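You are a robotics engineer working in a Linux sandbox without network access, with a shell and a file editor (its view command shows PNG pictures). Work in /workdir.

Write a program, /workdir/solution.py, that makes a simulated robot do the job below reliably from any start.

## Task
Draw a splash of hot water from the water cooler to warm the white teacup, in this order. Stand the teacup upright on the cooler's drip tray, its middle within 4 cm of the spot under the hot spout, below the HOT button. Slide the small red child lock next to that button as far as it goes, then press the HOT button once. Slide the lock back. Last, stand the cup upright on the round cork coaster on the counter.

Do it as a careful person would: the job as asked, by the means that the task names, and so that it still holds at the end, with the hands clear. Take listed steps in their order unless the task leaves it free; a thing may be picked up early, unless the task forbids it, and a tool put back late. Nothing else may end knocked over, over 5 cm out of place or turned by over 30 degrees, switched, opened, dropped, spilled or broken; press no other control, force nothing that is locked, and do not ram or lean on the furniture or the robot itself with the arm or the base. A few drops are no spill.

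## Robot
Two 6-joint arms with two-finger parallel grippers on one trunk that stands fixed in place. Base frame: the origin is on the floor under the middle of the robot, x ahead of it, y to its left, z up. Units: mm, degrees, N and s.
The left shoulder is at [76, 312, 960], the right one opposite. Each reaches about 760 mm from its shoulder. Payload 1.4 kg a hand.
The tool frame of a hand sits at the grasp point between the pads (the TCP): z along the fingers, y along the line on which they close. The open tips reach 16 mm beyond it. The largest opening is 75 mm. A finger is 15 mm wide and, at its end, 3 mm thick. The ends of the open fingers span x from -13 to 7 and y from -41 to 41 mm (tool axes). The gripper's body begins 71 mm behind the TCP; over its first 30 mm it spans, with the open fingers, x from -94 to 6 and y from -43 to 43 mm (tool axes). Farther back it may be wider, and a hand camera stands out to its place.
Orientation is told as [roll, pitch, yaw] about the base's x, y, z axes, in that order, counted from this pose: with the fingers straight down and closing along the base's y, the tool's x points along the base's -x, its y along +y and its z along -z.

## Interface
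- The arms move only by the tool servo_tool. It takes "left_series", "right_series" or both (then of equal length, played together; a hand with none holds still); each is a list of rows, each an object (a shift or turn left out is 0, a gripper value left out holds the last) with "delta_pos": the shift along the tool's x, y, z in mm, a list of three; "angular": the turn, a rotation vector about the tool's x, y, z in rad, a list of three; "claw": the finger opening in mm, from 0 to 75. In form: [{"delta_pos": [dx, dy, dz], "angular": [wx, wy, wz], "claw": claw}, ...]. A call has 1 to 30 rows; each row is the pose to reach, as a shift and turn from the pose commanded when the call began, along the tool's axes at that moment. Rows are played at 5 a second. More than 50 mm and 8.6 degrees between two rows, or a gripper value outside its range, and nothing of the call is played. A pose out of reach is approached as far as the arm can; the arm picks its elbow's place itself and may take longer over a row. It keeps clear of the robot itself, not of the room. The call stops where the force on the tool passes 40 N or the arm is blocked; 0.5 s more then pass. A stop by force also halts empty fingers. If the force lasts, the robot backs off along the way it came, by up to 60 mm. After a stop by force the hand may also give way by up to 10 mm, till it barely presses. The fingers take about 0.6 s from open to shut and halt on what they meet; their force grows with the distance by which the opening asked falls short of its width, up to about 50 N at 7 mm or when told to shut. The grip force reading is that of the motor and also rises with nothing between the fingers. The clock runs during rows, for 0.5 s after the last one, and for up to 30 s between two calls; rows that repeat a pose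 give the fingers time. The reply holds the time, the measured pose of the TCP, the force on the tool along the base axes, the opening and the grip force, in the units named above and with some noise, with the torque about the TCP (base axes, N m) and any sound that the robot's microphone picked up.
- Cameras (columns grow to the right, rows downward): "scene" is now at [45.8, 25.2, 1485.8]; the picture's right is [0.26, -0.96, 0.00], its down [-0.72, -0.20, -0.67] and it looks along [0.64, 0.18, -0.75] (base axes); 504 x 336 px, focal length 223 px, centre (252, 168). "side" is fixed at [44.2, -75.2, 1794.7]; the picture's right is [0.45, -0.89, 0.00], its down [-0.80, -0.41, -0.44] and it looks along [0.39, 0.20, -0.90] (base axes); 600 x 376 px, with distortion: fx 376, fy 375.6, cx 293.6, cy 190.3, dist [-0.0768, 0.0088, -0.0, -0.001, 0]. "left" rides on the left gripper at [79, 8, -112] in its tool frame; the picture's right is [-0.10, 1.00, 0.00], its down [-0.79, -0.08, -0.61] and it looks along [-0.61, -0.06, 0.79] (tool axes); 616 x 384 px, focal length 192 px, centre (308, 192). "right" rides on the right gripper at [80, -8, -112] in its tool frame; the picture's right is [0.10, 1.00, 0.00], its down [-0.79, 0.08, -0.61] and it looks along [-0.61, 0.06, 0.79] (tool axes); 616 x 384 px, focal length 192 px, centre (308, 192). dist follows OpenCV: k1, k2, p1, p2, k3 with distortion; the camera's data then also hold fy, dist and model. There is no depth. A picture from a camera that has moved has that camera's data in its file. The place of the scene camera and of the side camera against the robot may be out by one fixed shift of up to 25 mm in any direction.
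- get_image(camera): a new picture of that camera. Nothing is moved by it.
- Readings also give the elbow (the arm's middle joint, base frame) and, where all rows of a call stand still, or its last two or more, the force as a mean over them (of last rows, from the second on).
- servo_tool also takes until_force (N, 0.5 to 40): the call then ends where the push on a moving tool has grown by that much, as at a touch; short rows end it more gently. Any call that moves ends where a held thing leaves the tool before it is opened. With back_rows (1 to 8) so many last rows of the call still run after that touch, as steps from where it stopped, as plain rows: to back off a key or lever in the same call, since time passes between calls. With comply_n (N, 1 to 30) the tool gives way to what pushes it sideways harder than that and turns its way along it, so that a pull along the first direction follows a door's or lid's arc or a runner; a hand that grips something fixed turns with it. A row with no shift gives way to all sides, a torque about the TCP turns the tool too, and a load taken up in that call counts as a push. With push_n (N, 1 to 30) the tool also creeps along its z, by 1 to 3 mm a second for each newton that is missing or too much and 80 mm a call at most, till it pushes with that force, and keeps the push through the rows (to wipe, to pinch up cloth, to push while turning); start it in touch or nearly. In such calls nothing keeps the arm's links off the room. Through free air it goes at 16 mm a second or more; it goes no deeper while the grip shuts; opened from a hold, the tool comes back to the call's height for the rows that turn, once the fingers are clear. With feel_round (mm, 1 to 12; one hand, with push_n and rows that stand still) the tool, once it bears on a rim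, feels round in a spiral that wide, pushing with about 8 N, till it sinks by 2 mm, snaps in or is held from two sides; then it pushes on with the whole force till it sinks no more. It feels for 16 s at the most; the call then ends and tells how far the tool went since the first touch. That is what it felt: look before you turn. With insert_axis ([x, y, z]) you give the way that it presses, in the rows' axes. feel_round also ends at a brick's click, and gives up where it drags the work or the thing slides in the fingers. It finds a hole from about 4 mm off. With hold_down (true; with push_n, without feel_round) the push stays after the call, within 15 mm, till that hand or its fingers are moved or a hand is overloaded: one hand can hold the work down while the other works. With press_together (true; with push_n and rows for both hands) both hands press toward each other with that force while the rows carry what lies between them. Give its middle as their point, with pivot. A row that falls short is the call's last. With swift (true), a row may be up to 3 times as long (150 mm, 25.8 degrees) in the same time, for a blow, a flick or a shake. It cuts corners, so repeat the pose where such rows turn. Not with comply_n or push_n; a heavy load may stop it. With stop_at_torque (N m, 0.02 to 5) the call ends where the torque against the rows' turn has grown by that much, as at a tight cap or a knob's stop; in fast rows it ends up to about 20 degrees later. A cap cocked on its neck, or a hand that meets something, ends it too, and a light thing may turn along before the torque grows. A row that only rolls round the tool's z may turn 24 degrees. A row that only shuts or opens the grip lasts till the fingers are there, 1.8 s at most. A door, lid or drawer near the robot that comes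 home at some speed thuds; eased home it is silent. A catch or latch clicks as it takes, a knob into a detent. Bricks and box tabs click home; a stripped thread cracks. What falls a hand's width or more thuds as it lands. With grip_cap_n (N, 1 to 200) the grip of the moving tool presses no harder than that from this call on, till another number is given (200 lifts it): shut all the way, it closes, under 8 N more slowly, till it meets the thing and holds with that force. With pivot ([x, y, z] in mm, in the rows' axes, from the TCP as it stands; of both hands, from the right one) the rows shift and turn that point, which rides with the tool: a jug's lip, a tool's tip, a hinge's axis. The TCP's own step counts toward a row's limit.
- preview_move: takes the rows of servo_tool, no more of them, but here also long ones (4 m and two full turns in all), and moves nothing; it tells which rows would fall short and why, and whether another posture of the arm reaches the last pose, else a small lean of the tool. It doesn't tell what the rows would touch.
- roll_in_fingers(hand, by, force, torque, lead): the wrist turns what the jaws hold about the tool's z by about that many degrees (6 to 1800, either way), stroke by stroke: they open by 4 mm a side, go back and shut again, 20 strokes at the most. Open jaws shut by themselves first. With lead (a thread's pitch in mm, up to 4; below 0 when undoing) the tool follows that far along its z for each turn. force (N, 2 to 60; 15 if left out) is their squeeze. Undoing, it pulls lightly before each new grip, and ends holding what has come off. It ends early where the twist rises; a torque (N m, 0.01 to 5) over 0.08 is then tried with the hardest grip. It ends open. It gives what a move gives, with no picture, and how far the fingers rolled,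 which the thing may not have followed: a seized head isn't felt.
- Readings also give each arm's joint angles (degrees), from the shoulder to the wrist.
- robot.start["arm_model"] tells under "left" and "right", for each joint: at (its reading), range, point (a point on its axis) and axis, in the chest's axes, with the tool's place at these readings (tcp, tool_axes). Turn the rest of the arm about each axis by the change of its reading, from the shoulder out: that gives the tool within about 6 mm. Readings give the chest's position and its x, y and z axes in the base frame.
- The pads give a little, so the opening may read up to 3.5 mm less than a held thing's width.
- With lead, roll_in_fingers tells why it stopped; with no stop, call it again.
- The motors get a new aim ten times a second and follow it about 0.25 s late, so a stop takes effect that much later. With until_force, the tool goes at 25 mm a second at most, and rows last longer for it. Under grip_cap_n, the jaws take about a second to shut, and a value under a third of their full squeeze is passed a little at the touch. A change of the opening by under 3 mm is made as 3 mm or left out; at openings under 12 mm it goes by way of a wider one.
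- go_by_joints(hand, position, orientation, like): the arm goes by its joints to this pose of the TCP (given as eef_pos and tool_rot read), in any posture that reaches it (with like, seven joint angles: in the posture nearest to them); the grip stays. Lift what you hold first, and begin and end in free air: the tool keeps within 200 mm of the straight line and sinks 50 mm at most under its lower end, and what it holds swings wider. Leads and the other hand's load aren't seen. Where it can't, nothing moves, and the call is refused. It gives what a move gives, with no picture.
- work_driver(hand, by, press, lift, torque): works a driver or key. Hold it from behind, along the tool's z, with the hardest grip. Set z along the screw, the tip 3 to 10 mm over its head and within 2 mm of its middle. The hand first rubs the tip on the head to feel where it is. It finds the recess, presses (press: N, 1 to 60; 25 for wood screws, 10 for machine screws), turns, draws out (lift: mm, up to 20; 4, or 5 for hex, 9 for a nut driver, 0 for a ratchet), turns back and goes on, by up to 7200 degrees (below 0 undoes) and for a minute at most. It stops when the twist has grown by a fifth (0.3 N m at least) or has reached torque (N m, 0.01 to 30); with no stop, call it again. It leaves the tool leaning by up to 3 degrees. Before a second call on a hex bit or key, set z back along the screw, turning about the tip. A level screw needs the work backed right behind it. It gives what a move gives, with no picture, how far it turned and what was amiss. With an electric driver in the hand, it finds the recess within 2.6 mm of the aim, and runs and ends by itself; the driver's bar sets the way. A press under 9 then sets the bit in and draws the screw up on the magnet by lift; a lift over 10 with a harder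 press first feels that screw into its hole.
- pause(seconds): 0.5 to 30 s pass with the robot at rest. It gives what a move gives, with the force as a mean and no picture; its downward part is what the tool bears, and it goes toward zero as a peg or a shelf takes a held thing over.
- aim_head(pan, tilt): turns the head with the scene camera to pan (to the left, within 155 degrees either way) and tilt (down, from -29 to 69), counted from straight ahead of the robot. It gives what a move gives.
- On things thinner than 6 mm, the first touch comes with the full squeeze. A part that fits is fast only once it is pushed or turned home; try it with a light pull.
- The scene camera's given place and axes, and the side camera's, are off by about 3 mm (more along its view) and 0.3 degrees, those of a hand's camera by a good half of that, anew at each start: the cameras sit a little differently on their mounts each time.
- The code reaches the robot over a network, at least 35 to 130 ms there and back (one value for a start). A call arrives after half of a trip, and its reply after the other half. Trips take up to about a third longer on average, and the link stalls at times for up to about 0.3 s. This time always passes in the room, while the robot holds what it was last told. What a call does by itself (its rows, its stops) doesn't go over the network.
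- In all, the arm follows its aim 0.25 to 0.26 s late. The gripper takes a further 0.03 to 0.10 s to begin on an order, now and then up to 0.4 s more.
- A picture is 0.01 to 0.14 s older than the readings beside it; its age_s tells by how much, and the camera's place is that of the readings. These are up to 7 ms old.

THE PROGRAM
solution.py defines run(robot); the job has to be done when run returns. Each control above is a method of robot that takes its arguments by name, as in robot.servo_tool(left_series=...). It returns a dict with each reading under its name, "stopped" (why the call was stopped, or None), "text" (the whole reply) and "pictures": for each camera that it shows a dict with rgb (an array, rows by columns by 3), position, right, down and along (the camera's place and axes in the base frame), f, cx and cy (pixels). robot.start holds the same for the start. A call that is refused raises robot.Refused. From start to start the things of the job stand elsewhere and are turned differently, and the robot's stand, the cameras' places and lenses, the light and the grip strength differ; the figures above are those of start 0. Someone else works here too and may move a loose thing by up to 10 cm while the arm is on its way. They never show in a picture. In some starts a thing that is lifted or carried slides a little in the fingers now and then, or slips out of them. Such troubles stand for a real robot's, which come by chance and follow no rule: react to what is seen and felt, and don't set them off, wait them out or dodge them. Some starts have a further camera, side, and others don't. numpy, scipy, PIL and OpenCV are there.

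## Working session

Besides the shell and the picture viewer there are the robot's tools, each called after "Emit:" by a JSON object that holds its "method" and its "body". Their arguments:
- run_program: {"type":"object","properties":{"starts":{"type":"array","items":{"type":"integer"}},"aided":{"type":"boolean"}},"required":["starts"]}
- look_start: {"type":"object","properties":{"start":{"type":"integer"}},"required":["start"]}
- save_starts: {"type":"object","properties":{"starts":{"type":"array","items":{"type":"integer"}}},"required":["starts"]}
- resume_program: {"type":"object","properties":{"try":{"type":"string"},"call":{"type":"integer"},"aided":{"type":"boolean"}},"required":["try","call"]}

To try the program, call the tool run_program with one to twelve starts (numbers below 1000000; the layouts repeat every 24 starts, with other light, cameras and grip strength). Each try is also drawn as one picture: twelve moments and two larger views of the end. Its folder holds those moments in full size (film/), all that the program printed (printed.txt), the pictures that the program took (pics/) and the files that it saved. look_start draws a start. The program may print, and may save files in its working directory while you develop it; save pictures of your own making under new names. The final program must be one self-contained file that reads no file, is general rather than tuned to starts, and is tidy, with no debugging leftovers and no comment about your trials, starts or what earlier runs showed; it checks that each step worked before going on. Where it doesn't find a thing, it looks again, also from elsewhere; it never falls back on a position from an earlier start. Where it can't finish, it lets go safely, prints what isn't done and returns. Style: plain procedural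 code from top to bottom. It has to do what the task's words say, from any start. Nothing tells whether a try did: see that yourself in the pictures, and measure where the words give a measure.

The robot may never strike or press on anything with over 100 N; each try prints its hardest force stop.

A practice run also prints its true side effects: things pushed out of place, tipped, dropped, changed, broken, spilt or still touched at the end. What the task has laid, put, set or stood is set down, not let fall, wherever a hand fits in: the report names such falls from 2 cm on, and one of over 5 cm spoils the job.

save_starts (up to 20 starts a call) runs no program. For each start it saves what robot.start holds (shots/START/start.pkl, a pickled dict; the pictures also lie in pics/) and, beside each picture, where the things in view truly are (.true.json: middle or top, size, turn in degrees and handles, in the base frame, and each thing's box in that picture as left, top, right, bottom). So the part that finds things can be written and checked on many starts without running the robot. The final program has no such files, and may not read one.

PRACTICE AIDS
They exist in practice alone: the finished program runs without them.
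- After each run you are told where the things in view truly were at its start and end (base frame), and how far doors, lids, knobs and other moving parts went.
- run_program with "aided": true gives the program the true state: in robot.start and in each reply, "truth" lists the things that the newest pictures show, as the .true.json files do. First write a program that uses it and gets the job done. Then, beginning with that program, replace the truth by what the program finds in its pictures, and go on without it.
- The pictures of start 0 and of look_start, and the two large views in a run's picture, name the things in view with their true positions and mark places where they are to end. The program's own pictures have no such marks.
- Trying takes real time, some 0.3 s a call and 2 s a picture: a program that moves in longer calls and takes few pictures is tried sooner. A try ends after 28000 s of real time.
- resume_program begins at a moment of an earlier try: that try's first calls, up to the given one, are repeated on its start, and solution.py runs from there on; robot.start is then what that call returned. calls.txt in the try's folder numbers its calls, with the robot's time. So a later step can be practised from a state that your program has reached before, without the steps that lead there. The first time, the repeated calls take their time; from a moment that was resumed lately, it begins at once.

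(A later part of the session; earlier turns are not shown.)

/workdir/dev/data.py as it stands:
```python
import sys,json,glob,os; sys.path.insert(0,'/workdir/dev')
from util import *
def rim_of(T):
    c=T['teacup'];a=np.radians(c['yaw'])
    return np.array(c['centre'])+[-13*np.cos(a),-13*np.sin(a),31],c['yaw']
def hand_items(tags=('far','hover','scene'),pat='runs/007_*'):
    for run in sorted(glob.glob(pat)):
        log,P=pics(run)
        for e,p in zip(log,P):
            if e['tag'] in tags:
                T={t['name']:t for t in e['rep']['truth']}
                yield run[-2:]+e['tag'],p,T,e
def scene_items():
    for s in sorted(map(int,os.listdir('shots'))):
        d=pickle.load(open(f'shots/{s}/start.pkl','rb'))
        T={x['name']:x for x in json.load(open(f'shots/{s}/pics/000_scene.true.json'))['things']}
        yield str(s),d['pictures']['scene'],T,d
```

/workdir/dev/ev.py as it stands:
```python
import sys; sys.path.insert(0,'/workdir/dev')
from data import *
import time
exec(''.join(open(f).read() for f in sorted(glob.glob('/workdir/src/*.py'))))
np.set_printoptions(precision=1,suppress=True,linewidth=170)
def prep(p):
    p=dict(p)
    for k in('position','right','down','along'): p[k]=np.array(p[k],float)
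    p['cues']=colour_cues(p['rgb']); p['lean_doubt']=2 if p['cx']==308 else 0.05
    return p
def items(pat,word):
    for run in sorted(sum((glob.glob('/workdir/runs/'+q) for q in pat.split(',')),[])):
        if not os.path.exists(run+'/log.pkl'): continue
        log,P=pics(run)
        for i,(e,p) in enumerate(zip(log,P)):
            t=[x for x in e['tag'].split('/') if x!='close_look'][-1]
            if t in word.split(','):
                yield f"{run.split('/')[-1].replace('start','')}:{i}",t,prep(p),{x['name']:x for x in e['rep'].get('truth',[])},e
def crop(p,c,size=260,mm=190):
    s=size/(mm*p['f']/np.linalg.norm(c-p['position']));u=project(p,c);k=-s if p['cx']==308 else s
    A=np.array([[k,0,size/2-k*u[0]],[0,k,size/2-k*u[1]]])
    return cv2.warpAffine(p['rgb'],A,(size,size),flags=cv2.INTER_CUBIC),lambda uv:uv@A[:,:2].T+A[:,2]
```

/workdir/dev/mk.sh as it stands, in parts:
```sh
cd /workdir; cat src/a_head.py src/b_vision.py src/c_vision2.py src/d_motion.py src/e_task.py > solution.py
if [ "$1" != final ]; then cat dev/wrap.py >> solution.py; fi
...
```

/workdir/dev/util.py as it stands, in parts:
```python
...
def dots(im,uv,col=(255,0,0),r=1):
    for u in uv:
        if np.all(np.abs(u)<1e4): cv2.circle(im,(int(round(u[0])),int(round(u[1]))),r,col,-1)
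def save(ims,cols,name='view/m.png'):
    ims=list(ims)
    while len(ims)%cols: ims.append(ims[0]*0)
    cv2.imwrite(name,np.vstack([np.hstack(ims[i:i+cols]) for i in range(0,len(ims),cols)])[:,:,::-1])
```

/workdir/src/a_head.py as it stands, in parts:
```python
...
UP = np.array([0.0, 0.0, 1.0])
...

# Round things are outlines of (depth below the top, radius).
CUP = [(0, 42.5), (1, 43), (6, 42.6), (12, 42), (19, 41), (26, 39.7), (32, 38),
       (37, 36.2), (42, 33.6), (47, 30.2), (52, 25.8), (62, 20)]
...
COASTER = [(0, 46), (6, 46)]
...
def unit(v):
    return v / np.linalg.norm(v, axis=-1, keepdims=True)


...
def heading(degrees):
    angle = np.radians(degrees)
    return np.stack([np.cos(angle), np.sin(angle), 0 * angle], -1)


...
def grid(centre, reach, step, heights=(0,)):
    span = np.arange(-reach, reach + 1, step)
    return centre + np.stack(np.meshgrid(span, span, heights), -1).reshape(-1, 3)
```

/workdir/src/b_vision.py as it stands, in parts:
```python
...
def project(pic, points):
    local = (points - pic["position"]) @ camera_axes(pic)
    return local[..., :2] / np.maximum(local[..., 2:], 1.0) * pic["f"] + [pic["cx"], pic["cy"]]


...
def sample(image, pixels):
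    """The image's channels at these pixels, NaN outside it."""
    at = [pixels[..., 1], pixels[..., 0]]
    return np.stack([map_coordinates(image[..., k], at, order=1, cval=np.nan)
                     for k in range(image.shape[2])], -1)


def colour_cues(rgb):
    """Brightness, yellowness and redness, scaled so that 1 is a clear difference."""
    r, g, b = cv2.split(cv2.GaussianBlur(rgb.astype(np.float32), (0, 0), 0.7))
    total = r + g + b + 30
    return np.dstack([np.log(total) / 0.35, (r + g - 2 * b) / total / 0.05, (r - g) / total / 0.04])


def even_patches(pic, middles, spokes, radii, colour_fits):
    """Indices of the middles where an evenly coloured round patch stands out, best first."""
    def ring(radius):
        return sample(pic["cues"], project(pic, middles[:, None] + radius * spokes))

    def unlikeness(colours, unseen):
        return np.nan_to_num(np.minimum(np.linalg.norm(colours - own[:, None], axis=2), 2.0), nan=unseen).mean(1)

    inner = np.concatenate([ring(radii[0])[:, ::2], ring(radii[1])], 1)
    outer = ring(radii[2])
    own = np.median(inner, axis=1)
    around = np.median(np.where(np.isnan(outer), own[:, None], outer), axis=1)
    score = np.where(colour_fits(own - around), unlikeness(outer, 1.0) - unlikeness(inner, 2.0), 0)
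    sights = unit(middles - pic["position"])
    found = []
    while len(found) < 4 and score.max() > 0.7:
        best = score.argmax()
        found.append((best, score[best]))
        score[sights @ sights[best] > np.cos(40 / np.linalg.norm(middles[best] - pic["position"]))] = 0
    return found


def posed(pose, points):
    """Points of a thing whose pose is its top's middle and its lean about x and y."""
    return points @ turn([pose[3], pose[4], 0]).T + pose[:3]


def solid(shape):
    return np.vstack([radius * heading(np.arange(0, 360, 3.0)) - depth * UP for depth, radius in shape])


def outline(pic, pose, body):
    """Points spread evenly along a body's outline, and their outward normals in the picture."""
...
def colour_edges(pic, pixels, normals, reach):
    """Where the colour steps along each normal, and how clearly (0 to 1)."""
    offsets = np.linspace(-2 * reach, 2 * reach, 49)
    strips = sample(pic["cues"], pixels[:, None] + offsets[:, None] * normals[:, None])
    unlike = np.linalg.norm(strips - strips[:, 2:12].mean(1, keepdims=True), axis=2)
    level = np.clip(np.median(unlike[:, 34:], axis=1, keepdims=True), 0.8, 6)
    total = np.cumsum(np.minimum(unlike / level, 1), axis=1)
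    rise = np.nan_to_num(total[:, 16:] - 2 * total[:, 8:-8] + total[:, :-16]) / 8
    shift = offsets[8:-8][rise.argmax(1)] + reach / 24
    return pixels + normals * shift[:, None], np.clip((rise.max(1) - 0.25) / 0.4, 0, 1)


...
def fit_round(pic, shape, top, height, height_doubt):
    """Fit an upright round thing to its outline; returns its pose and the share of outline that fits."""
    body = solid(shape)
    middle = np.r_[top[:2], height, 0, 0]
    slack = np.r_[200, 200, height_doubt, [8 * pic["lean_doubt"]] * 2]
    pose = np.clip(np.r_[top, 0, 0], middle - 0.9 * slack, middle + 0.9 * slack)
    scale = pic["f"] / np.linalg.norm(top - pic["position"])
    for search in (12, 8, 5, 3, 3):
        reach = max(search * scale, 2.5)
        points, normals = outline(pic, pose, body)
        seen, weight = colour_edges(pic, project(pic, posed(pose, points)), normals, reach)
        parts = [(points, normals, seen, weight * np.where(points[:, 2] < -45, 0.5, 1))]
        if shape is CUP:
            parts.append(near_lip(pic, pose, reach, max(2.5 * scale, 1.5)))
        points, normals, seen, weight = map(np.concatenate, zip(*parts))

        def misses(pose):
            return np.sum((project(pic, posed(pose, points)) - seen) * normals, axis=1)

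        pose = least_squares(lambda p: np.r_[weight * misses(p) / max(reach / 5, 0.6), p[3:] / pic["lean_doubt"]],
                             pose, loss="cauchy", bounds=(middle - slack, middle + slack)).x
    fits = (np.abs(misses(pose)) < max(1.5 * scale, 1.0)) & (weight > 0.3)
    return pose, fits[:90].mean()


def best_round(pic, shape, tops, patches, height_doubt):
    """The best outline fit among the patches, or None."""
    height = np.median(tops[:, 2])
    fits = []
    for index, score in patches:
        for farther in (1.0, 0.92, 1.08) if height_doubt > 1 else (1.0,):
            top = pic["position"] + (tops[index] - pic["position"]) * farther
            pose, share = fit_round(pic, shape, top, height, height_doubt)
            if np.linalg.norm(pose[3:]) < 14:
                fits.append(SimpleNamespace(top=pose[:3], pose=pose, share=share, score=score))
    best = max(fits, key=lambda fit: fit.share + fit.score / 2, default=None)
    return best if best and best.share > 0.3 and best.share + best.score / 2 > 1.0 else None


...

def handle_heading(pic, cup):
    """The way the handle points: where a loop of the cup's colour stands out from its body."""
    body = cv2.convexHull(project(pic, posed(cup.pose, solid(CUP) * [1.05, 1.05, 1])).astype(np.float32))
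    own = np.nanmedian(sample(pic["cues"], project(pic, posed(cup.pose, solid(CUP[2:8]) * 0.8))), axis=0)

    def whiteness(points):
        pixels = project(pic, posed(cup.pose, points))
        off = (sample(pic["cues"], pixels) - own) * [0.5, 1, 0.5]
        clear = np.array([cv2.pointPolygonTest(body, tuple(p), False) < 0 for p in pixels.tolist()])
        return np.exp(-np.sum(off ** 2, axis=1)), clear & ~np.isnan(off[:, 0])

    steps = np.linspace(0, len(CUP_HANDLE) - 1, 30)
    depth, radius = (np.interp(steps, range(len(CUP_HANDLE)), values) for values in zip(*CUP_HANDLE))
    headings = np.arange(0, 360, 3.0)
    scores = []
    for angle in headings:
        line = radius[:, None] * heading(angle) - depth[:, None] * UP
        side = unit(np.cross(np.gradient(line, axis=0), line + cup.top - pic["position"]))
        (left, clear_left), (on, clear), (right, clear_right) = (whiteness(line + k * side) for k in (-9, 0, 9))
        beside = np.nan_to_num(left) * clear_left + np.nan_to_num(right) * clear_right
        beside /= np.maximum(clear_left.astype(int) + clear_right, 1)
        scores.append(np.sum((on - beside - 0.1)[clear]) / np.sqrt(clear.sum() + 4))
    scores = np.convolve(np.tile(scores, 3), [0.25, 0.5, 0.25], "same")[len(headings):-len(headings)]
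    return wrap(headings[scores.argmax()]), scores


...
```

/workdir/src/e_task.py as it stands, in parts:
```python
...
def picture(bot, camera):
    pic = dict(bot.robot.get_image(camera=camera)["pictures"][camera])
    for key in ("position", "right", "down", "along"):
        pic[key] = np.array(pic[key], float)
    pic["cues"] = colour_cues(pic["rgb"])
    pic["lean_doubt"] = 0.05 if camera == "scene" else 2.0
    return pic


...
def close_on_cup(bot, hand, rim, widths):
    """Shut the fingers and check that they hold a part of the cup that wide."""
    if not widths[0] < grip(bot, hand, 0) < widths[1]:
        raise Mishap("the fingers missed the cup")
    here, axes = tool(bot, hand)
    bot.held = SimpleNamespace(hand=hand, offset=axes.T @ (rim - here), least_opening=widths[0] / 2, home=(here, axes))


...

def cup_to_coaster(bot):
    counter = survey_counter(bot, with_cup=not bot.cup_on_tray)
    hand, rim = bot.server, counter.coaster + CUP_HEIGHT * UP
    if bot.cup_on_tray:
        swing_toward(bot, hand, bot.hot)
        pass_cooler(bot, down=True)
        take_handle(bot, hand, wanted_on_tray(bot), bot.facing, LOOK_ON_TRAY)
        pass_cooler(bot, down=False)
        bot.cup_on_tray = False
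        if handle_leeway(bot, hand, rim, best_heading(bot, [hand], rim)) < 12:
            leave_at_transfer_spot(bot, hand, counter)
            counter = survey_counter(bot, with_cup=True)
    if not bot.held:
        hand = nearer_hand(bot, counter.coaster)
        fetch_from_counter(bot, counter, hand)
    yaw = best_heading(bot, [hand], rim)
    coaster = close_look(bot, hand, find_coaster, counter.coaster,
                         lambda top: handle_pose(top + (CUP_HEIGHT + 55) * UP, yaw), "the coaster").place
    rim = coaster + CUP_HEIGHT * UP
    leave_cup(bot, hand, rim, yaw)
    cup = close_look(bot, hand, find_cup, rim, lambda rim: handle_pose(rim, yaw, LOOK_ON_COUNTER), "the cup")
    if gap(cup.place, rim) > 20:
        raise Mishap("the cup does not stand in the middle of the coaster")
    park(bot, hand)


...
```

View /workdir/view/m.png

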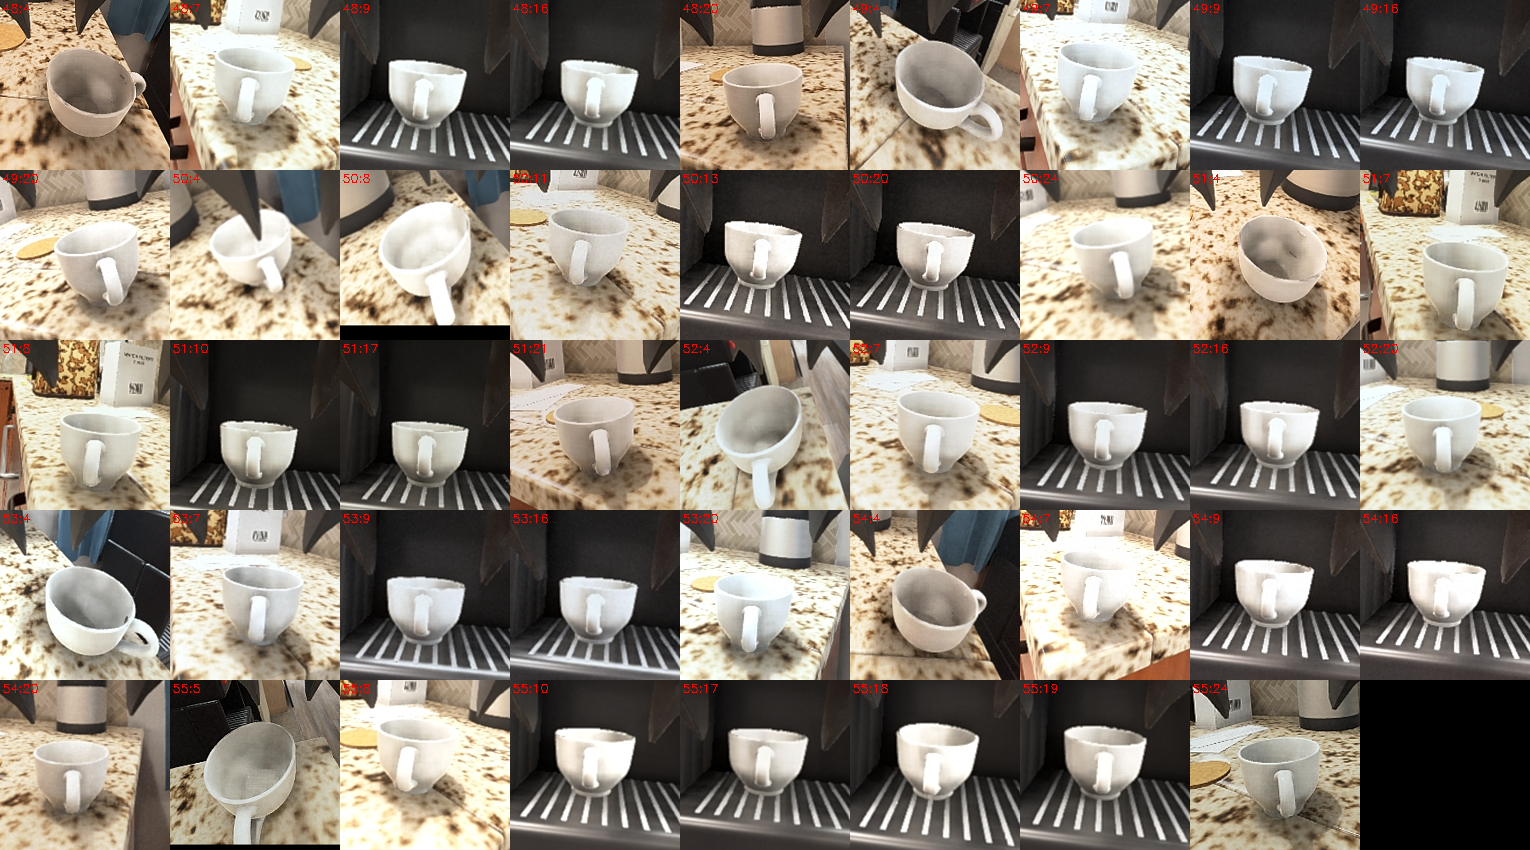

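```bash
cd /workdir && cp -r src src_bak2 && python - <<'E'
s=open('src/b_vision.py').read()
a=s.index('def even_patches');b=s.index('def posed')
s=s[:a]+'''def unlikeness(own, other):
    """How much a colour differs from a thing's own, where 1 is a clear difference."""
    return np.linalg.norm((other - own) @ CONTRAST, axis=-1) / (own.sum(-1) + 30)


def likely_places(pic, shape, tops, colour_fits):
    """The places where the colour is even within a round thing's outline and steps across it, best first."""
    depth, radius = np.array(shape).T
    sights = tops - depth.max() / 3 * UP - pic["position"]
    distance = np.linalg.norm(sights, axis=1)[:, None, None]
    across = unit(np.cross(sights, UP))
    ways = heading(np.arange(7.5, 360, 15)) @ np.stack([across, unit(np.cross(sights, across)), sights], 1)
    normals = ways - 40 * sights[:, None] / distance ** 2
    flat = normals * [1, 1, 0]
    ring = (radius * np.linalg.norm(flat, axis=2)[..., None] - depth * normals[..., 2:]).argmax(2)
    edge = tops[:, None] + radius[ring, None] * unit(flat) - depth[ring, None] * UP
    margin = np.maximum(4.5, 1.6 * distance / pic["f"])
    core, inner, outer = (sample(pic["soft"], project(pic, edge + k * margin * ways)) for k in (-2.5, -1, 1))

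    def mean_step(others, unseen):
        return np.nan_to_num(np.minimum(unlikeness(inner, others), 1.5), nan=unseen).mean(1)

    score = mean_step(outer, 0.5) - (mean_step(core, 1.0) + mean_step(np.roll(inner, 1, 1), 1.0)) / 2
    score[~colour_fits(np.median(np.nan_to_num(colour_cues(inner) - colour_cues(outer)), axis=1))] = 0
    found = []
    while len(found) < 5 and score.max() > 0.1:
        best = score.argmax()
        found.append((tops[best], score[best]))
        score[np.linalg.norm(tops - tops[best], axis=1) < 20] = 0
    return found


'''+s[b:]
s=s.replace('''    r, g, b = cv2.split(cv2.GaussianBlur(rgb.astype(np.float32), (0, 0), 0.7))
    total = r + g + b + 30
    return np.dstack([np.log(total) / 0.35, (r + g - 2 * b) / total / 0.05, (r - g) / total / 0.04])
''','''    total = rgb.sum(-1, keepdims=True) + 30
    return np.concatenate([np.log(total) * CONTRAST[0, 0], rgb @ CONTRAST[:, 1:] / total], -1)
''')
s=s.replace('''    strips = sample(pic["cues"], pixels[:, None] + offsets[:, None] * normals[:, None])
    unlike = np.linalg.norm(strips - strips[:, 2:12].mean(1, keepdims=True), axis=2)
''','''    strips = sample(pic["soft"], pixels[:, None] + offsets[:, None] * normals[:, None])
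    unlike = unlikeness(strips[:, 2:12].mean(1, keepdims=True), strips)
''')
a=s.index('def best_round');b=s.index('def handle_heading')
s=s[:a]+'''def find_round(pic, shape, tops, height_doubt, colour_fits):
    """The best fit of a round thing with its top near one of these places, or None."""
    fits = []
    for top, score in likely_places(pic, shape, tops, colour_fits):
        pose, share = fit_round(pic, shape, top, np.median(tops[:, 2]), height_doubt)
        if np.linalg.norm(pose[3:]) < 14:
            fits.append(SimpleNamespace(top=pose[:3], pose=pose, share=share, score=score))
    best = max(fits, key=lambda fit: fit.share + fit.score, default=None)
    return best if best and best.share > 0.3 else None


def find_cup(pic, rims, height_doubt):
    return find_round(pic, CUP, rims, height_doubt, lambda d: (d[:, 0] > -1.4) & (d[:, 1] < 0.5))


def find_coaster(pic, tops, height_doubt):
    return find_round(pic, COASTER, tops, height_doubt,
                      lambda d: (d[:, 0] > -1.2) & (d[:, 1] > 1.0) & (d[:, 2] < 0.7 * d[:, 1]))


'''+s[b:]
s=s.replace("for search in (12, 8, 5, 3, 3):","for search in (8, 5, 3, 3):")
open('src/b_vision.py','w').write(s)
s=open('src/a_head.py').read()
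s=s.replace('''# Round things are''','''# Columns: brightness, yellowness and redness, scaled so that 1 is a clear difference.
CONTRAST = np.array([[1, 1, 1], [1, 1, -1], [1, -2, 0]]) / [0.35, 0.05, 0.04]

# Round things are''')
open('src/a_head.py','w').write(s)
s=open('src/e_task.py').read()
s=s.replace('''    pic["cues"] = colour_cues(pic["rgb"])
''','''    pic["soft"] = cv2.GaussianBlur(pic["rgb"].astype(np.float32), (0, 0), 0.7)
    pic["cues"] = colour_cues(pic["soft"])
''')
open('src/e_task.py','w').write(s)
s=open('dev/ev.py').read()
s=s.replace("p['cues']=colour_cues(p['rgb']);","p['soft']=cv2.GaussianBlur(p['rgb'].astype(np.float32),(0,0),0.7); p['cues']=colour_cues(p['soft']);")
open('dev/ev.py','w').write(s)
E
cat > dev/tc.py <<'E'
import sys; sys.path.insert(0,'/workdir/dev')
from ev import *
rng=np.random.default_rng(1)
ims=[];rows=[]
for n,t,p,T,e in items(sys.argv[1],'inspect_cup,take_handle,turn_cup,cup_to_tray,cup_to_coaster'):
    if 'teacup' not in T: continue
    if t=='cup_to_coaster' and e['last'][e['cam']+'_opening']<30: continue
    rim,yaw=rim_of(T)
    t0=time.time()
    g=rim+rng.uniform(-1,1,3)*[20,20,8]
    c=find_cup(p,grid(g,70,5,(-24,-12,0,12,24)),40)
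    dt=time.time()-t0
    im,f=crop(p,rim-20*UP,170,200)
    if c:
        dots(im,f(project(p,posed(c.pose,outline(p,c.pose,solid(CUP))[0])))[::2],(255,0,0),1)
        dots(im,f(project(p,posed(c.pose,43*heading(np.arange(0,360,12.))))),(0,0,255),1)
        rows.append((c.share,c.score,*(c.top-rim),*c.pose[3:],dt))
    cv2.putText(im,n[2:]+(f' {c.share:.2f} {c.score:.2f}' if c else ' NONE'),(2,12),0,0.4,(255,0,255),1)
    ims.append((c.share+c.score if c else -1,im))
R=np.array(rows);print(len(ims),len(R));np.set_printoptions(precision=2);print(np.percentile(R,[0,5,50,95,100],axis=0))
ims.sort(key=lambda x:x[0]);save([i for _,i in ims[:int(sys.argv[2])]],9)
E
python dev/tc.py '012*,013*,014*' 36
```

```text
108 108
[[  0.36   0.65 -47.12 -66.41 -27.2   -7.79 -12.37   0.17]
 [  0.44   0.71 -12.77 -10.39 -15.65  -4.11  -6.73   0.17]
 [  0.82   0.95  -2.61  -0.63   5.22  -0.33  -1.04   0.2 ]
 [  0.92   1.07   8.06   8.32  18.33   3.65   4.85   0.24]
 [  0.97   1.18  11.79  18.32  31.05   4.89   6.94   0.25]]
```

View /workdir/view/m.png

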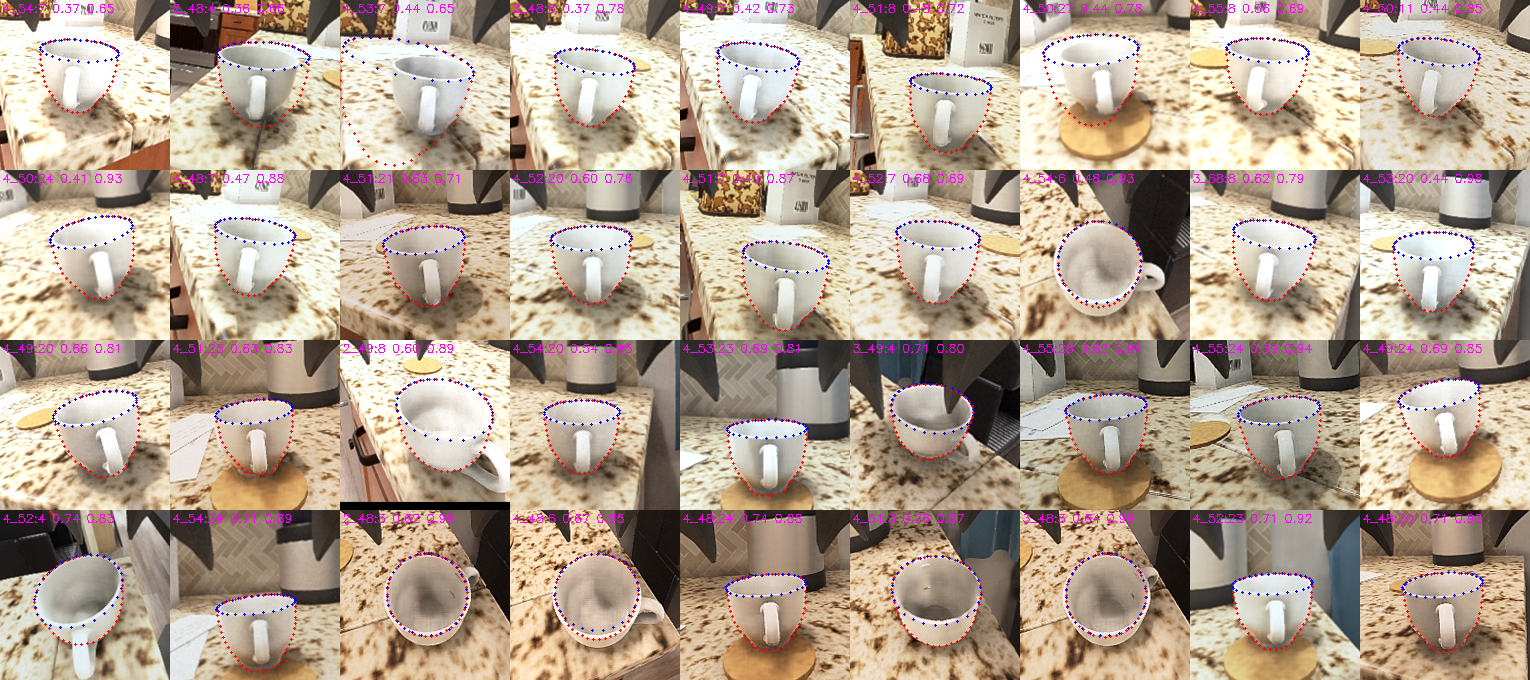

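```bash
cd /workdir && cat > /tmp/v.py <<'E'
import sys; sys.path.insert(0,'/workdir/dev')
from ev import *
A=[];B=[];C=[];D=[]
for n,t,p,T,e in items('012*,013*,014*','inspect_cup,take_handle,turn_cup,cup_to_tray,cup_to_coaster'):
    if n[2:] not in('4_54:7','2_48:4','4_53:7','4_50:27','4_55:8','4_54:6','4_51:3','4_50:4'): continue
    rim,yaw=rim_of(T)
    def show(x):
        q=dict(p);q['rgb']=np.dstack([np.clip(x,0,255).astype(np.uint8)]*3);return crop(q,rim-20*UP,190,170)[0]
    A.append(crop(p,rim-20*UP,190,170)[0])
    y=p['cues'][...,1];u=project(p,rim-30*UP).astype(int);y0=np.median(y[u[1]-15:u[1]+15,u[0]-25:u[0]+25])
    B.append(show(80+(y-y0)*60))
    L=p['cues'][...,0];C.append(show(np.abs(cv2.GaussianBlur(L,(0,0),2)-L)*1500))
    D.append(show(128+(L-np.median(L[u[1]-15:u[1]+15,u[0]-25:u[0]+25]))*150))
save(A+B+C+D,len(A))
E
python /tmp/v.py
```

```text
(no output)
```

View /workdir/view/m.png

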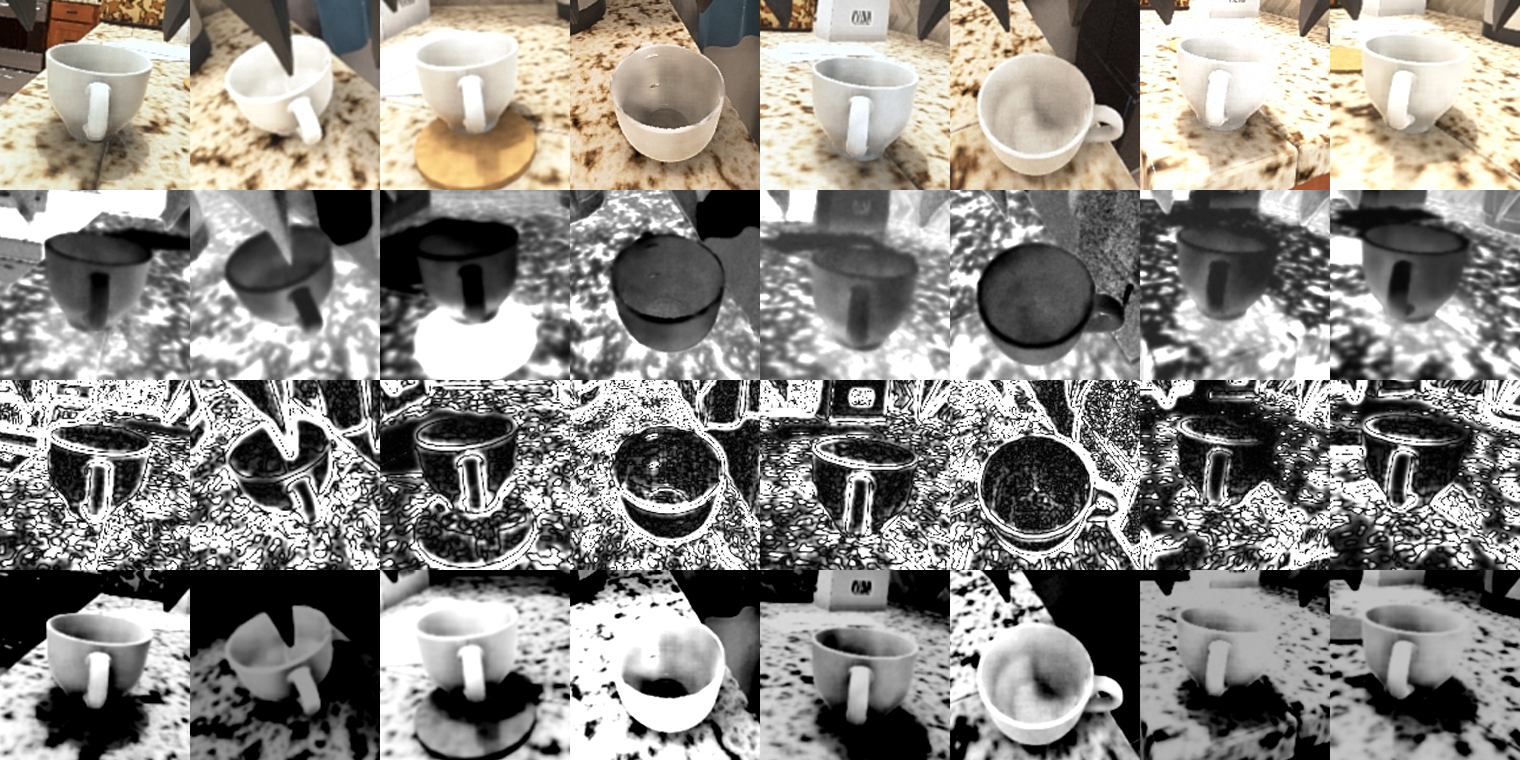

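```bash
cd /workdir && python - <<'E'
s=open('src/b_vision.py').read()
s=s.replace('''    return pose, fits[:90].mean()''','''    return pose, fits.mean()''')
s=s.replace('''        pose = least_squares(lambda p: np.r_[weight * misses(p) / max(reach / 5, 0.6), p[3:] / pic["lean_doubt"]],
                             pose, loss="cauchy", bounds=(middle - slack, middle + slack)).x''','''        def costs(pose):
            off = misses(pose) / max(reach / 5, 0.6)
            return np.r_[np.sign(off) * np.sqrt(weight * np.log1p(off ** 2)), pose[3:] / pic["lean_doubt"]]

        pose = least_squares(costs, pose, bounds=(middle - slack, middle + slack)).x''')
open('src/b_vision.py','w').write(s)
E
cat > dev/ref.py <<'E'
import sys; sys.path.insert(0,'/workdir/dev')
from ev import *
REF=pickle.load(open('ref.pkl','rb')) if os.path.exists('ref.pkl') else {}
ims=[]
for n,t,p,T,e in items(sys.argv[1],'inspect_cup,take_handle,turn_cup,cup_to_tray,cup_to_coaster'):
    if 'teacup' not in T: continue
    if t=='cup_to_coaster' and e['last'][e['cam']+'_opening']<30: continue
    rim,yaw=rim_of(T)
    fits=[fit_round(p,CUP,rim+d,rim[2],40) for d in list(grid(np.zeros(3),7,14,(-12,0,12)))]
    c=find_cup(p,grid(rim,25,5,(-24,-12,0,12,24)),40)
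    if c: fits.append((c.pose,c.share))
    pose,share=max(fits,key=lambda f:f[1])
    REF[n]=pose
    im,f=crop(p,pose[:3]-20*UP,150,150)
    dots(im,f(project(p,posed(pose,outline(p,pose,solid(CUP))[0])))[::3],(255,0,0),1)
    dots(im,f(project(p,posed(pose,43*heading(np.arange(0,360,20.))))),(0,0,255),1)
    cv2.putText(im,n[2:]+f' {share:.2f}',(2,12),0,0.4,(255,0,255),1)
    ims.append((share,im))
pickle.dump(REF,open('ref.pkl','wb'))
ims.sort(key=lambda x:x[0]);save([i for _,i in ims[:int(sys.argv[2])]],10)
E
time python dev/ref.py '012*,013*,014*' 40
```

```text
real	1m30.592s
user	1m30.628s
sys	0m0.108s
```

View /workdir/view/m.png

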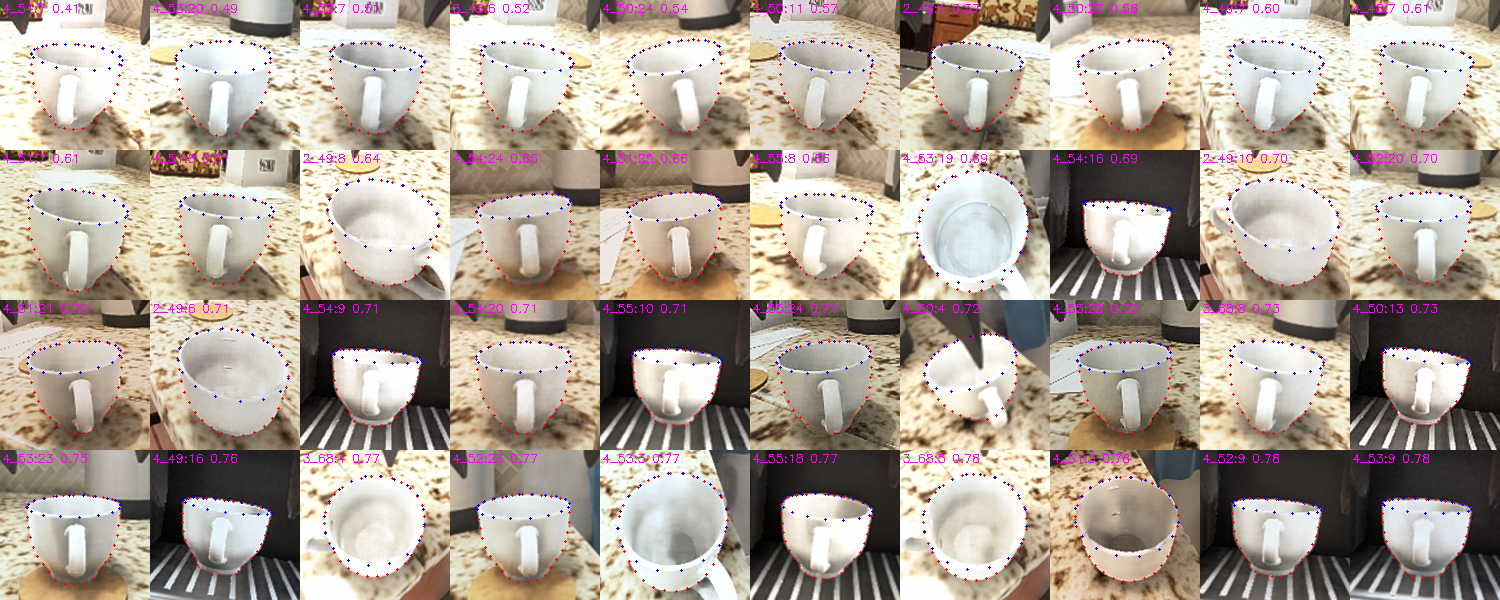

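```bash
cd /workdir && cat > dev/feat.py <<'E'
import sys; sys.path.insert(0,'/workdir/dev')
from ev import *
REF=pickle.load(open('ref.pkl','rb'));rng=np.random.default_rng(0)
def feats(pic,tops,shape=CUP):
    depth, radius = np.array(shape).T
    sights = tops - depth.max() / 3 * UP - pic["position"]
    distance = np.linalg.norm(sights, axis=1)[:, None, None]
    across = unit(np.cross(sights, UP))
    ways = heading(np.arange(7.5, 360, 15)) @ np.stack([across, unit(np.cross(sights, across)), sights], 1)
    normals = ways - 40 * sights[:, None] / distance ** 2
    flat = normals * [1, 1, 0]
    ring = (radius * np.linalg.norm(flat, axis=2)[..., None] - depth * normals[..., 2:]).argmax(2)
    edge = tops[:, None] + radius[ring, None] * unit(flat) - depth[ring, None] * UP
    margin = np.maximum(4.5, 1.6 * distance / pic["f"])
    P=[project(pic, edge + k * margin * ways) for k in (-4.5,-2.5, -1, 1)]
    deep,core, inner, outer = (sample(pic["soft"], q) for q in P)
    rough=unlikeness(cv2.GaussianBlur(pic['soft'],(0,0),2),pic['soft'])[...,None]
    F={}
    def add(name,x,caps,unseen):
        for c in caps: F[f'{name}{c}']=np.nan_to_num(np.minimum(x/c,1),nan=unseen).mean(1)
    add('step',unlikeness(inner,outer),(0.4,0.8,1.5),0.5)
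    add('core',unlikeness(inner,core),(0.4,0.8,1.5),0.8)
    add('tang',unlikeness(inner,np.roll(inner,1,1)),(0.4,0.8,1.5),0.8)
    add('deep',unlikeness(core,deep),(0.4,0.8,1.5),0.8)
    own=np.nanmedian(np.concatenate([core,deep],1),axis=1)[:,None]
    add('own',unlikeness(own,inner),(0.8,1.5),0.8)
    add('ownout',unlikeness(own,outer),(0.8,1.5),0.8)
    for nm,q in zip(('rdeep','rcore','rin','rout'),P): add(nm,sample(rough,q)[...,0],(0.15,0.3),0.8)
    ok=np.median(np.nan_to_num(colour_cues(inner) - colour_cues(outer)), axis=1)
    return F,(ok[:,0]>-1.4)&(ok[:,1]<0.5)
import warnings;warnings.simplefilter('ignore')
D=[]
for n,t,p,T,e in items(sys.argv[1],'inspect_cup,take_handle,turn_cup,cup_to_tray,cup_to_coaster'):
    if n not in REF: continue
    ref=REF[n];tops=grid(ref[:3]+rng.uniform(-1,1,3)*[20,20,12],70,5,(-24,-12,0,12,24))
    F,ok=feats(p,tops)
    a=posed(ref,-25*UP)-p['position'];b=tops-25*UP-p['position']
    ang=np.linalg.norm(unit(b)-unit(a),axis=1)*np.linalg.norm(a);sc=np.abs(np.log(np.linalg.norm(b,axis=1)/np.linalg.norm(a)))*43
    D.append((n,np.array(list(F.values())).T[ok].astype(np.float32),(ang+sc)[ok]))
pickle.dump((list(F),D),open('/tmp/feat.pkl','wb'))
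E
python dev/feat.py '012*,013*,014*'; cat > /tmp/lr.py <<'E'
import pickle,numpy as np
from scipy.optimize import minimize
from scipy.special import logsumexp
names,D=pickle.load(open('/tmp/feat.pkl','rb'));np.set_printoptions(precision=2,suppress=True,linewidth=150)
D=[(n,F[(e<5)|(e>11)],e[(e<5)|(e>11)]<5) for n,F,e in D if (e<5).any()]
def fit(idx):
    X=[(F[:,idx].astype(float),y) for n,F,y in D]
    def f(w):
        L=0;g=0
        for F,y in X:
            s=F@w;a=logsumexp(s);b=logsumexp(s[y]);L+=a-b;g=g+np.exp(s-a)@F-np.exp(s[y]-b)@F[y]
        return L+0.01*w@w,g+0.02*w
    r=minimize(f,np.zeros(len(idx)),jac=True,method='L-BFGS-B',options=dict(maxiter=40))
    m=np.array([(F@r.x)[y].max()-(F@r.x)[~y].max() for F,y in X])
    return r.fun,r.x,np.sort(m)[:6]
sel=[]
for k in range(5):
    res=[(fit(sel+[i]),i) for i in range(len(names)) if i not in sel]
    res.sort(key=lambda r:r[0][0]);(L,w,m),i=res[0];sel.append(i)
    print([names[j] for j in sel],round(L,1),w,m,[(names[i],round(r[0])) for r,i in res[1:4]])
E
time python /tmp/lr.py
```

```text
['step1.5'] 150.2 [37.14] [-12.22 -10.11  -6.89  -6.14  -5.93  -5.57] [('step0.8', 167), ('step0.4', 334), ('tang1.5', 469)]
['step1.5', 'tang1.5'] 61.9 [ 29.95 -23.71] [-6.19 -4.54 -3.56 -2.45 -2.17 -1.86] [('tang0.8', 69), ('rcore0.3', 71), ('rcore0.15', 77)]
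['step1.5', 'tang1.5', 'rdeep0.3'] 51.3 [ 30.99 -18.87  -8.67] [-5.96 -4.99 -2.6  -2.04 -1.97 -1.05] [('rdeep0.15', 52), ('rcore0.3', 53), ('rcore0.15', 54)]
['step1.5', 'tang1.5', 'rdeep0.3', 'step0.8'] 45.6 [ 21.17 -19.09  -8.64  16.96] [-4.98 -4.96 -2.03 -1.89 -1.79 -0.85] [('ownout1.5', 47), ('step0.4', 48), ('rcore0.3', 50)]
['step1.5', 'tang1.5', 'rdeep0.3', 'step0.8', 'ownout1.5'] 42.2 [ 17.42 -19.37  -8.81  15.34   8.92] [-5.63 -4.1  -2.53 -2.02 -1.57 -0.61] [('rcore0.3', 44), ('rcore0.15', 44), ('step0.4', 44)]
real	0m23.951s
user	0m47.108s
sys	0m0.040s
```

```bash
cd /workdir && cat > /tmp/lr2.py <<'E'
import pickle,numpy as np
names,D=pickle.load(open('/tmp/feat.pkl','rb'));np.set_printoptions(precision=2,suppress=True,linewidth=150)
for W in ({'step1.5':1.5,'tang1.5':-.75,'core1.5':-.75},{'step1.5':1,'tang1.5':-.8},{'step1.5':.5,'step0.8':.5,'tang1.5':-.5,'rdeep0.3':-.125,'rcore0.3':-.125},{'step0.8':1,'tang0.8':-.5,'rdeep0.3':-.15,'rcore0.3':-.15}):
    w=np.array([W.get(n,0) for n in names]);out=[]
    for n,F,e in D:
        s=F@w
        if (e<6).any(): out.append((s[e<6].max()-s[e>11].max(),s[e<6].max()-s[e>30].max(),n[2:],e[s.argmax()],s[e<6].max(),s[e>30].max()))
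    out.sort();print(W);print(' '.join(f'{n}({m:.2f},{m2:.2f},e{e:.0f})' for m,m2,n,e,_,_ in out[:8]));print('  true min',np.sort([o[4] for o in out])[:5],'false max',np.sort([o[5] for o in out])[-5:],'far margin',np.sort([o[1] for o in out])[:5])
E
python /tmp/lr2.py
```

```text
{'step1.5': 1.5, 'tang1.5': -0.75, 'core1.5': -0.75}
4_50:13(-0.32,-0.31,e7) 4_55:8(-0.25,-0.25,e33) 4_54:7(-0.15,-0.15,e47) 4_55:19(-0.12,0.12,e13) 4_50:27(-0.11,-0.11,e43) 4_49:20(-0.10,0.06,e15) 2_48:4(-0.09,-0.09,e82) 4_48:6(-0.07,0.46,e12)
  true min [0.4  0.52 0.55 0.64 0.69] false max [0.79 0.8  0.8  0.8  0.86] far margin [-0.31 -0.25 -0.15 -0.11 -0.09]
{'step1.5': 1, 'tang1.5': -0.8}
2_48:4(-0.15,-0.15,e82) 4_55:8(-0.13,-0.13,e38) 4_50:13(-0.12,-0.11,e7) 4_52:7(-0.08,-0.08,e61) 4_50:27(-0.06,-0.06,e34) 4_54:7(-0.05,-0.05,e8) 3_48:6(-0.05,-0.05,e87) 4_48:6(-0.02,0.34,e12)
  true min [0.42 0.45 0.48 0.5  0.54] false max [0.62 0.62 0.65 0.66 0.7 ] far margin [-0.15 -0.13 -0.11 -0.08 -0.06]
{'step1.5': 0.5, 'step0.8': 0.5, 'tang1.5': -0.5, 'rdeep0.3': -0.125, 'rcore0.3': -0.125}
4_50:13(-0.15,-0.12,e7) 4_55:8(-0.07,-0.07,e33) 4_50:27(-0.04,-0.04,e43) 4_48:6(-0.02,0.37,e12) 4_54:7(-0.01,-0.01,e7) 2_48:4(-0.00,0.01,e15) 4_54:16(0.01,0.09,e4) 4_55:24(0.02,0.18,e2)
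  true min [0.45 0.5  0.58 0.61 0.62] false max [0.62 0.62 0.64 0.65 0.66] far margin [-0.12 -0.07 -0.04 -0.01  0.01]
{'step0.8': 1, 'tang0.8': -0.5, 'rdeep0.3': -0.15, 'rcore0.3': -0.15}
4_50:13(-0.16,-0.08,e7) 4_48:6(-0.08,0.35,e12) 4_50:27(-0.08,-0.08,e49) 3_48:7(-0.05,0.04,e8) 4_54:6(-0.04,0.38,e11) 4_54:7(-0.03,-0.03,e7) 2_48:3(-0.03,0.27,e9) 4_55:19(-0.02,0.06,e13)
  true min [0.45 0.53 0.59 0.61 0.61] false max [0.61 0.62 0.63 0.65 0.69] far margin [-0.08 -0.08 -0.03  0.01  0.03]
```

```bash
cd /workdir && python - <<'E'
s=open('src/b_vision.py').read()
a=s.index('    core, inner, outer = ');b=s.index('    score[~colour_fits')
s=s[:a]+'''    inner, outer = (sample(pic["soft"], project(pic, edge + k * margin * ways)) for k in (-1, 1))
    grain = np.concatenate([sample(pic["grain"], project(pic, edge - k * margin * ways)) for k in (2.5, 4.5)], 1)

    def share(values, full, unseen):
        return np.nan_to_num(np.minimum(values / full, 1), nan=unseen).mean(1)

    score = (share(unlikeness(inner, outer), 1.1, 0.5) - share(unlikeness(inner, np.roll(inner, 1, 1)), 1.5, 0.8) / 2
             - share(grain[..., 0], 0.3, 0.8) / 4)
'''+s[b:]
s=s.replace("len(found) < 5 and score.max() > 0.1","len(found) < 8 and score.max() > 0.25")
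s=s.replace("(d[:, 0] > -1.4) & (d[:, 1] < 0.5))","(d[:, 0] > -1.4) & (d[:, 1] < 0.5) | (d[:, 0] > 2))")
s=s.replace("    best = max(fits, key=lambda fit: fit.share + fit.score, default=None)\n","    best = max(fits, key=lambda fit: fit.share + fit.score, default=None)\n    pic['fits']=fits\n")
open('src/b_vision.py','w').write(s)
s=open('src/e_task.py').read()
s=s.replace('''    pic["cues"] = colour''','''    pic["grain"] = unlikeness(cv2.GaussianBlur(pic["soft"], (0, 0), 2), pic["soft"])[..., None]
    pic["cues"] = colour''')
open('src/e_task.py','w').write(s)
s=open('dev/ev.py').read()
s=s.replace(" p['cues']="," p['grain']=unlikeness(cv2.GaussianBlur(p['soft'],(0,0),2),p['soft'])[...,None]; p['cues']=")
open('dev/ev.py','w').write(s)
E
cat > dev/tc2.py <<'E'
import sys; sys.path.insert(0,'/workdir/dev')
from ev import *
REF=pickle.load(open('ref.pkl','rb'));rng=np.random.default_rng(int(sys.argv[2]))
out=[];np.set_printoptions(precision=2)
for n,t,p,T,e in items(sys.argv[1],'inspect_cup,take_handle,turn_cup,cup_to_tray,cup_to_coaster'):
    if n not in REF: continue
    ref=REF[n];t0=time.time()
    c=find_cup(p,grid(ref[:3]+rng.uniform(-1,1,3)*[20,20,15],70,5,(-24,-12,0,12,24)),40)
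    dt=time.time()-t0
    false=[f for f in p['fits'] if np.linalg.norm(f.top-ref[:3])>25]
    fs=max([(f.share+f.score,f.share,f.score) for f in false],default=(0,0,0))
    out.append((np.linalg.norm(c.top-ref[:3]) if c else 99,n[2:],t,(c.share,c.score) if c else (0,0),fs[1:],np.linalg.norm(c.pose[3:]-ref[3:]) if c else 0,dt))
out.sort(reverse=True)
for o in out[:8]: print(f'{o[0]:.1f}',o[1],o[2],np.array(o[3]),np.array(o[4]),f'lean {o[5]:.1f}')
print('true',np.sort([sum(o[3]) for o in out])[:8],np.sort([o[3][0] for o in out])[:8]);print('false',np.sort([sum(o[4]) for o in out])[-8:],np.sort([o[4][0] for o in out])[-8:]);print('lean',[(o[1],round(o[5])) for o in sorted(out,key=lambda o:-o[5])[:6]],'t',np.mean([o[6] for o in out]))
E
python dev/tc2.py '012*,013*,014*' 1 > /tmp/a & python dev/tc2.py '012*,013*,014*' 2 >/tmp/b; wait; cat /tmp/a /tmp/b
```

```text
14.3 4_48:6 inspect_cup [0.67 0.8 ] [0.41 0.61] lean 10.8
13.1 4_51:25 cup_to_coaster [0.57 0.72] [0.43 0.53] lean 1.0
4.4 4_53:16 take_handle [0.72 0.75] [0.48 0.63] lean 4.7
3.8 4_54:9 cup_to_tray [0.57 0.77] [0.38 0.68] lean 5.0
3.1 4_50:13 cup_to_tray [0.61 0.74] [0.4  0.67] lean 4.0
2.0 4_50:11 take_handle [0.56 0.6 ] [0.41 0.57] lean 0.4
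1.0 4_54:25 cup_to_coaster [0.75 0.76] [0.41 0.53] lean 0.1
0.8 4_54:24 cup_to_coaster [0.7  0.71] [0.37 0.58] lean 0.1
true [1.   1.16 1.17 1.19 1.21 1.22 1.22 1.24] [0.43 0.47 0.5  0.51 0.53 0.56 0.57 0.57]
false [1.13 1.14 1.14 1.14 1.14 1.15 1.17 1.21] [0.51 0.52 0.52 0.53 0.53 0.55 0.57 0.57]
lean [('4_48:6', 11), ('4_54:9', 5), ('4_53:16', 5), ('4_50:13', 4), ('4_51:25', 1), ('4_53:19', 1)] t 0.5547106155642757
40.6 4_50:27 cup_to_coaster [0.51 0.73] [0.51 0.73] lean 5.3
12.8 4_51:25 cup_to_coaster [0.65 0.67] [0.46 0.56] lean 0.9
9.7 4_48:6 inspect_cup [0.62 0.82] [0.37 0.54] lean 7.6
8.5 4_55:4 inspect_cup [0.7  0.84] [0.25 0.41] lean 5.4
8.2 2_48:4 take_handle [0.52 0.65] [0.53 0.61] lean 1.5
1.1 4_54:20 take_handle [0.7  0.79] [0.5  0.64] lean 0.2
1.0 4_52:7 take_handle [0.8 0.6] [0.46 0.57] lean 0.1
1.0 4_54:25 cup_to_coaster [0.76 0.75] [0.41 0.51] lean 0.2
true [1.02 1.17 1.17 1.18 1.21 1.22 1.24 1.25] [0.45 0.47 0.5  0.51 0.52 0.55 0.56 0.57]
false [1.12 1.13 1.14 1.14 1.14 1.15 1.15 1.24] [0.51 0.51 0.52 0.53 0.53 0.54 0.54 0.54]
lean [('4_48:6', 8), ('4_55:4', 5), ('4_50:27', 5), ('2_48:4', 1), ('4_51:25', 1), ('4_55:3', 1)] t 0.554473031450201
```

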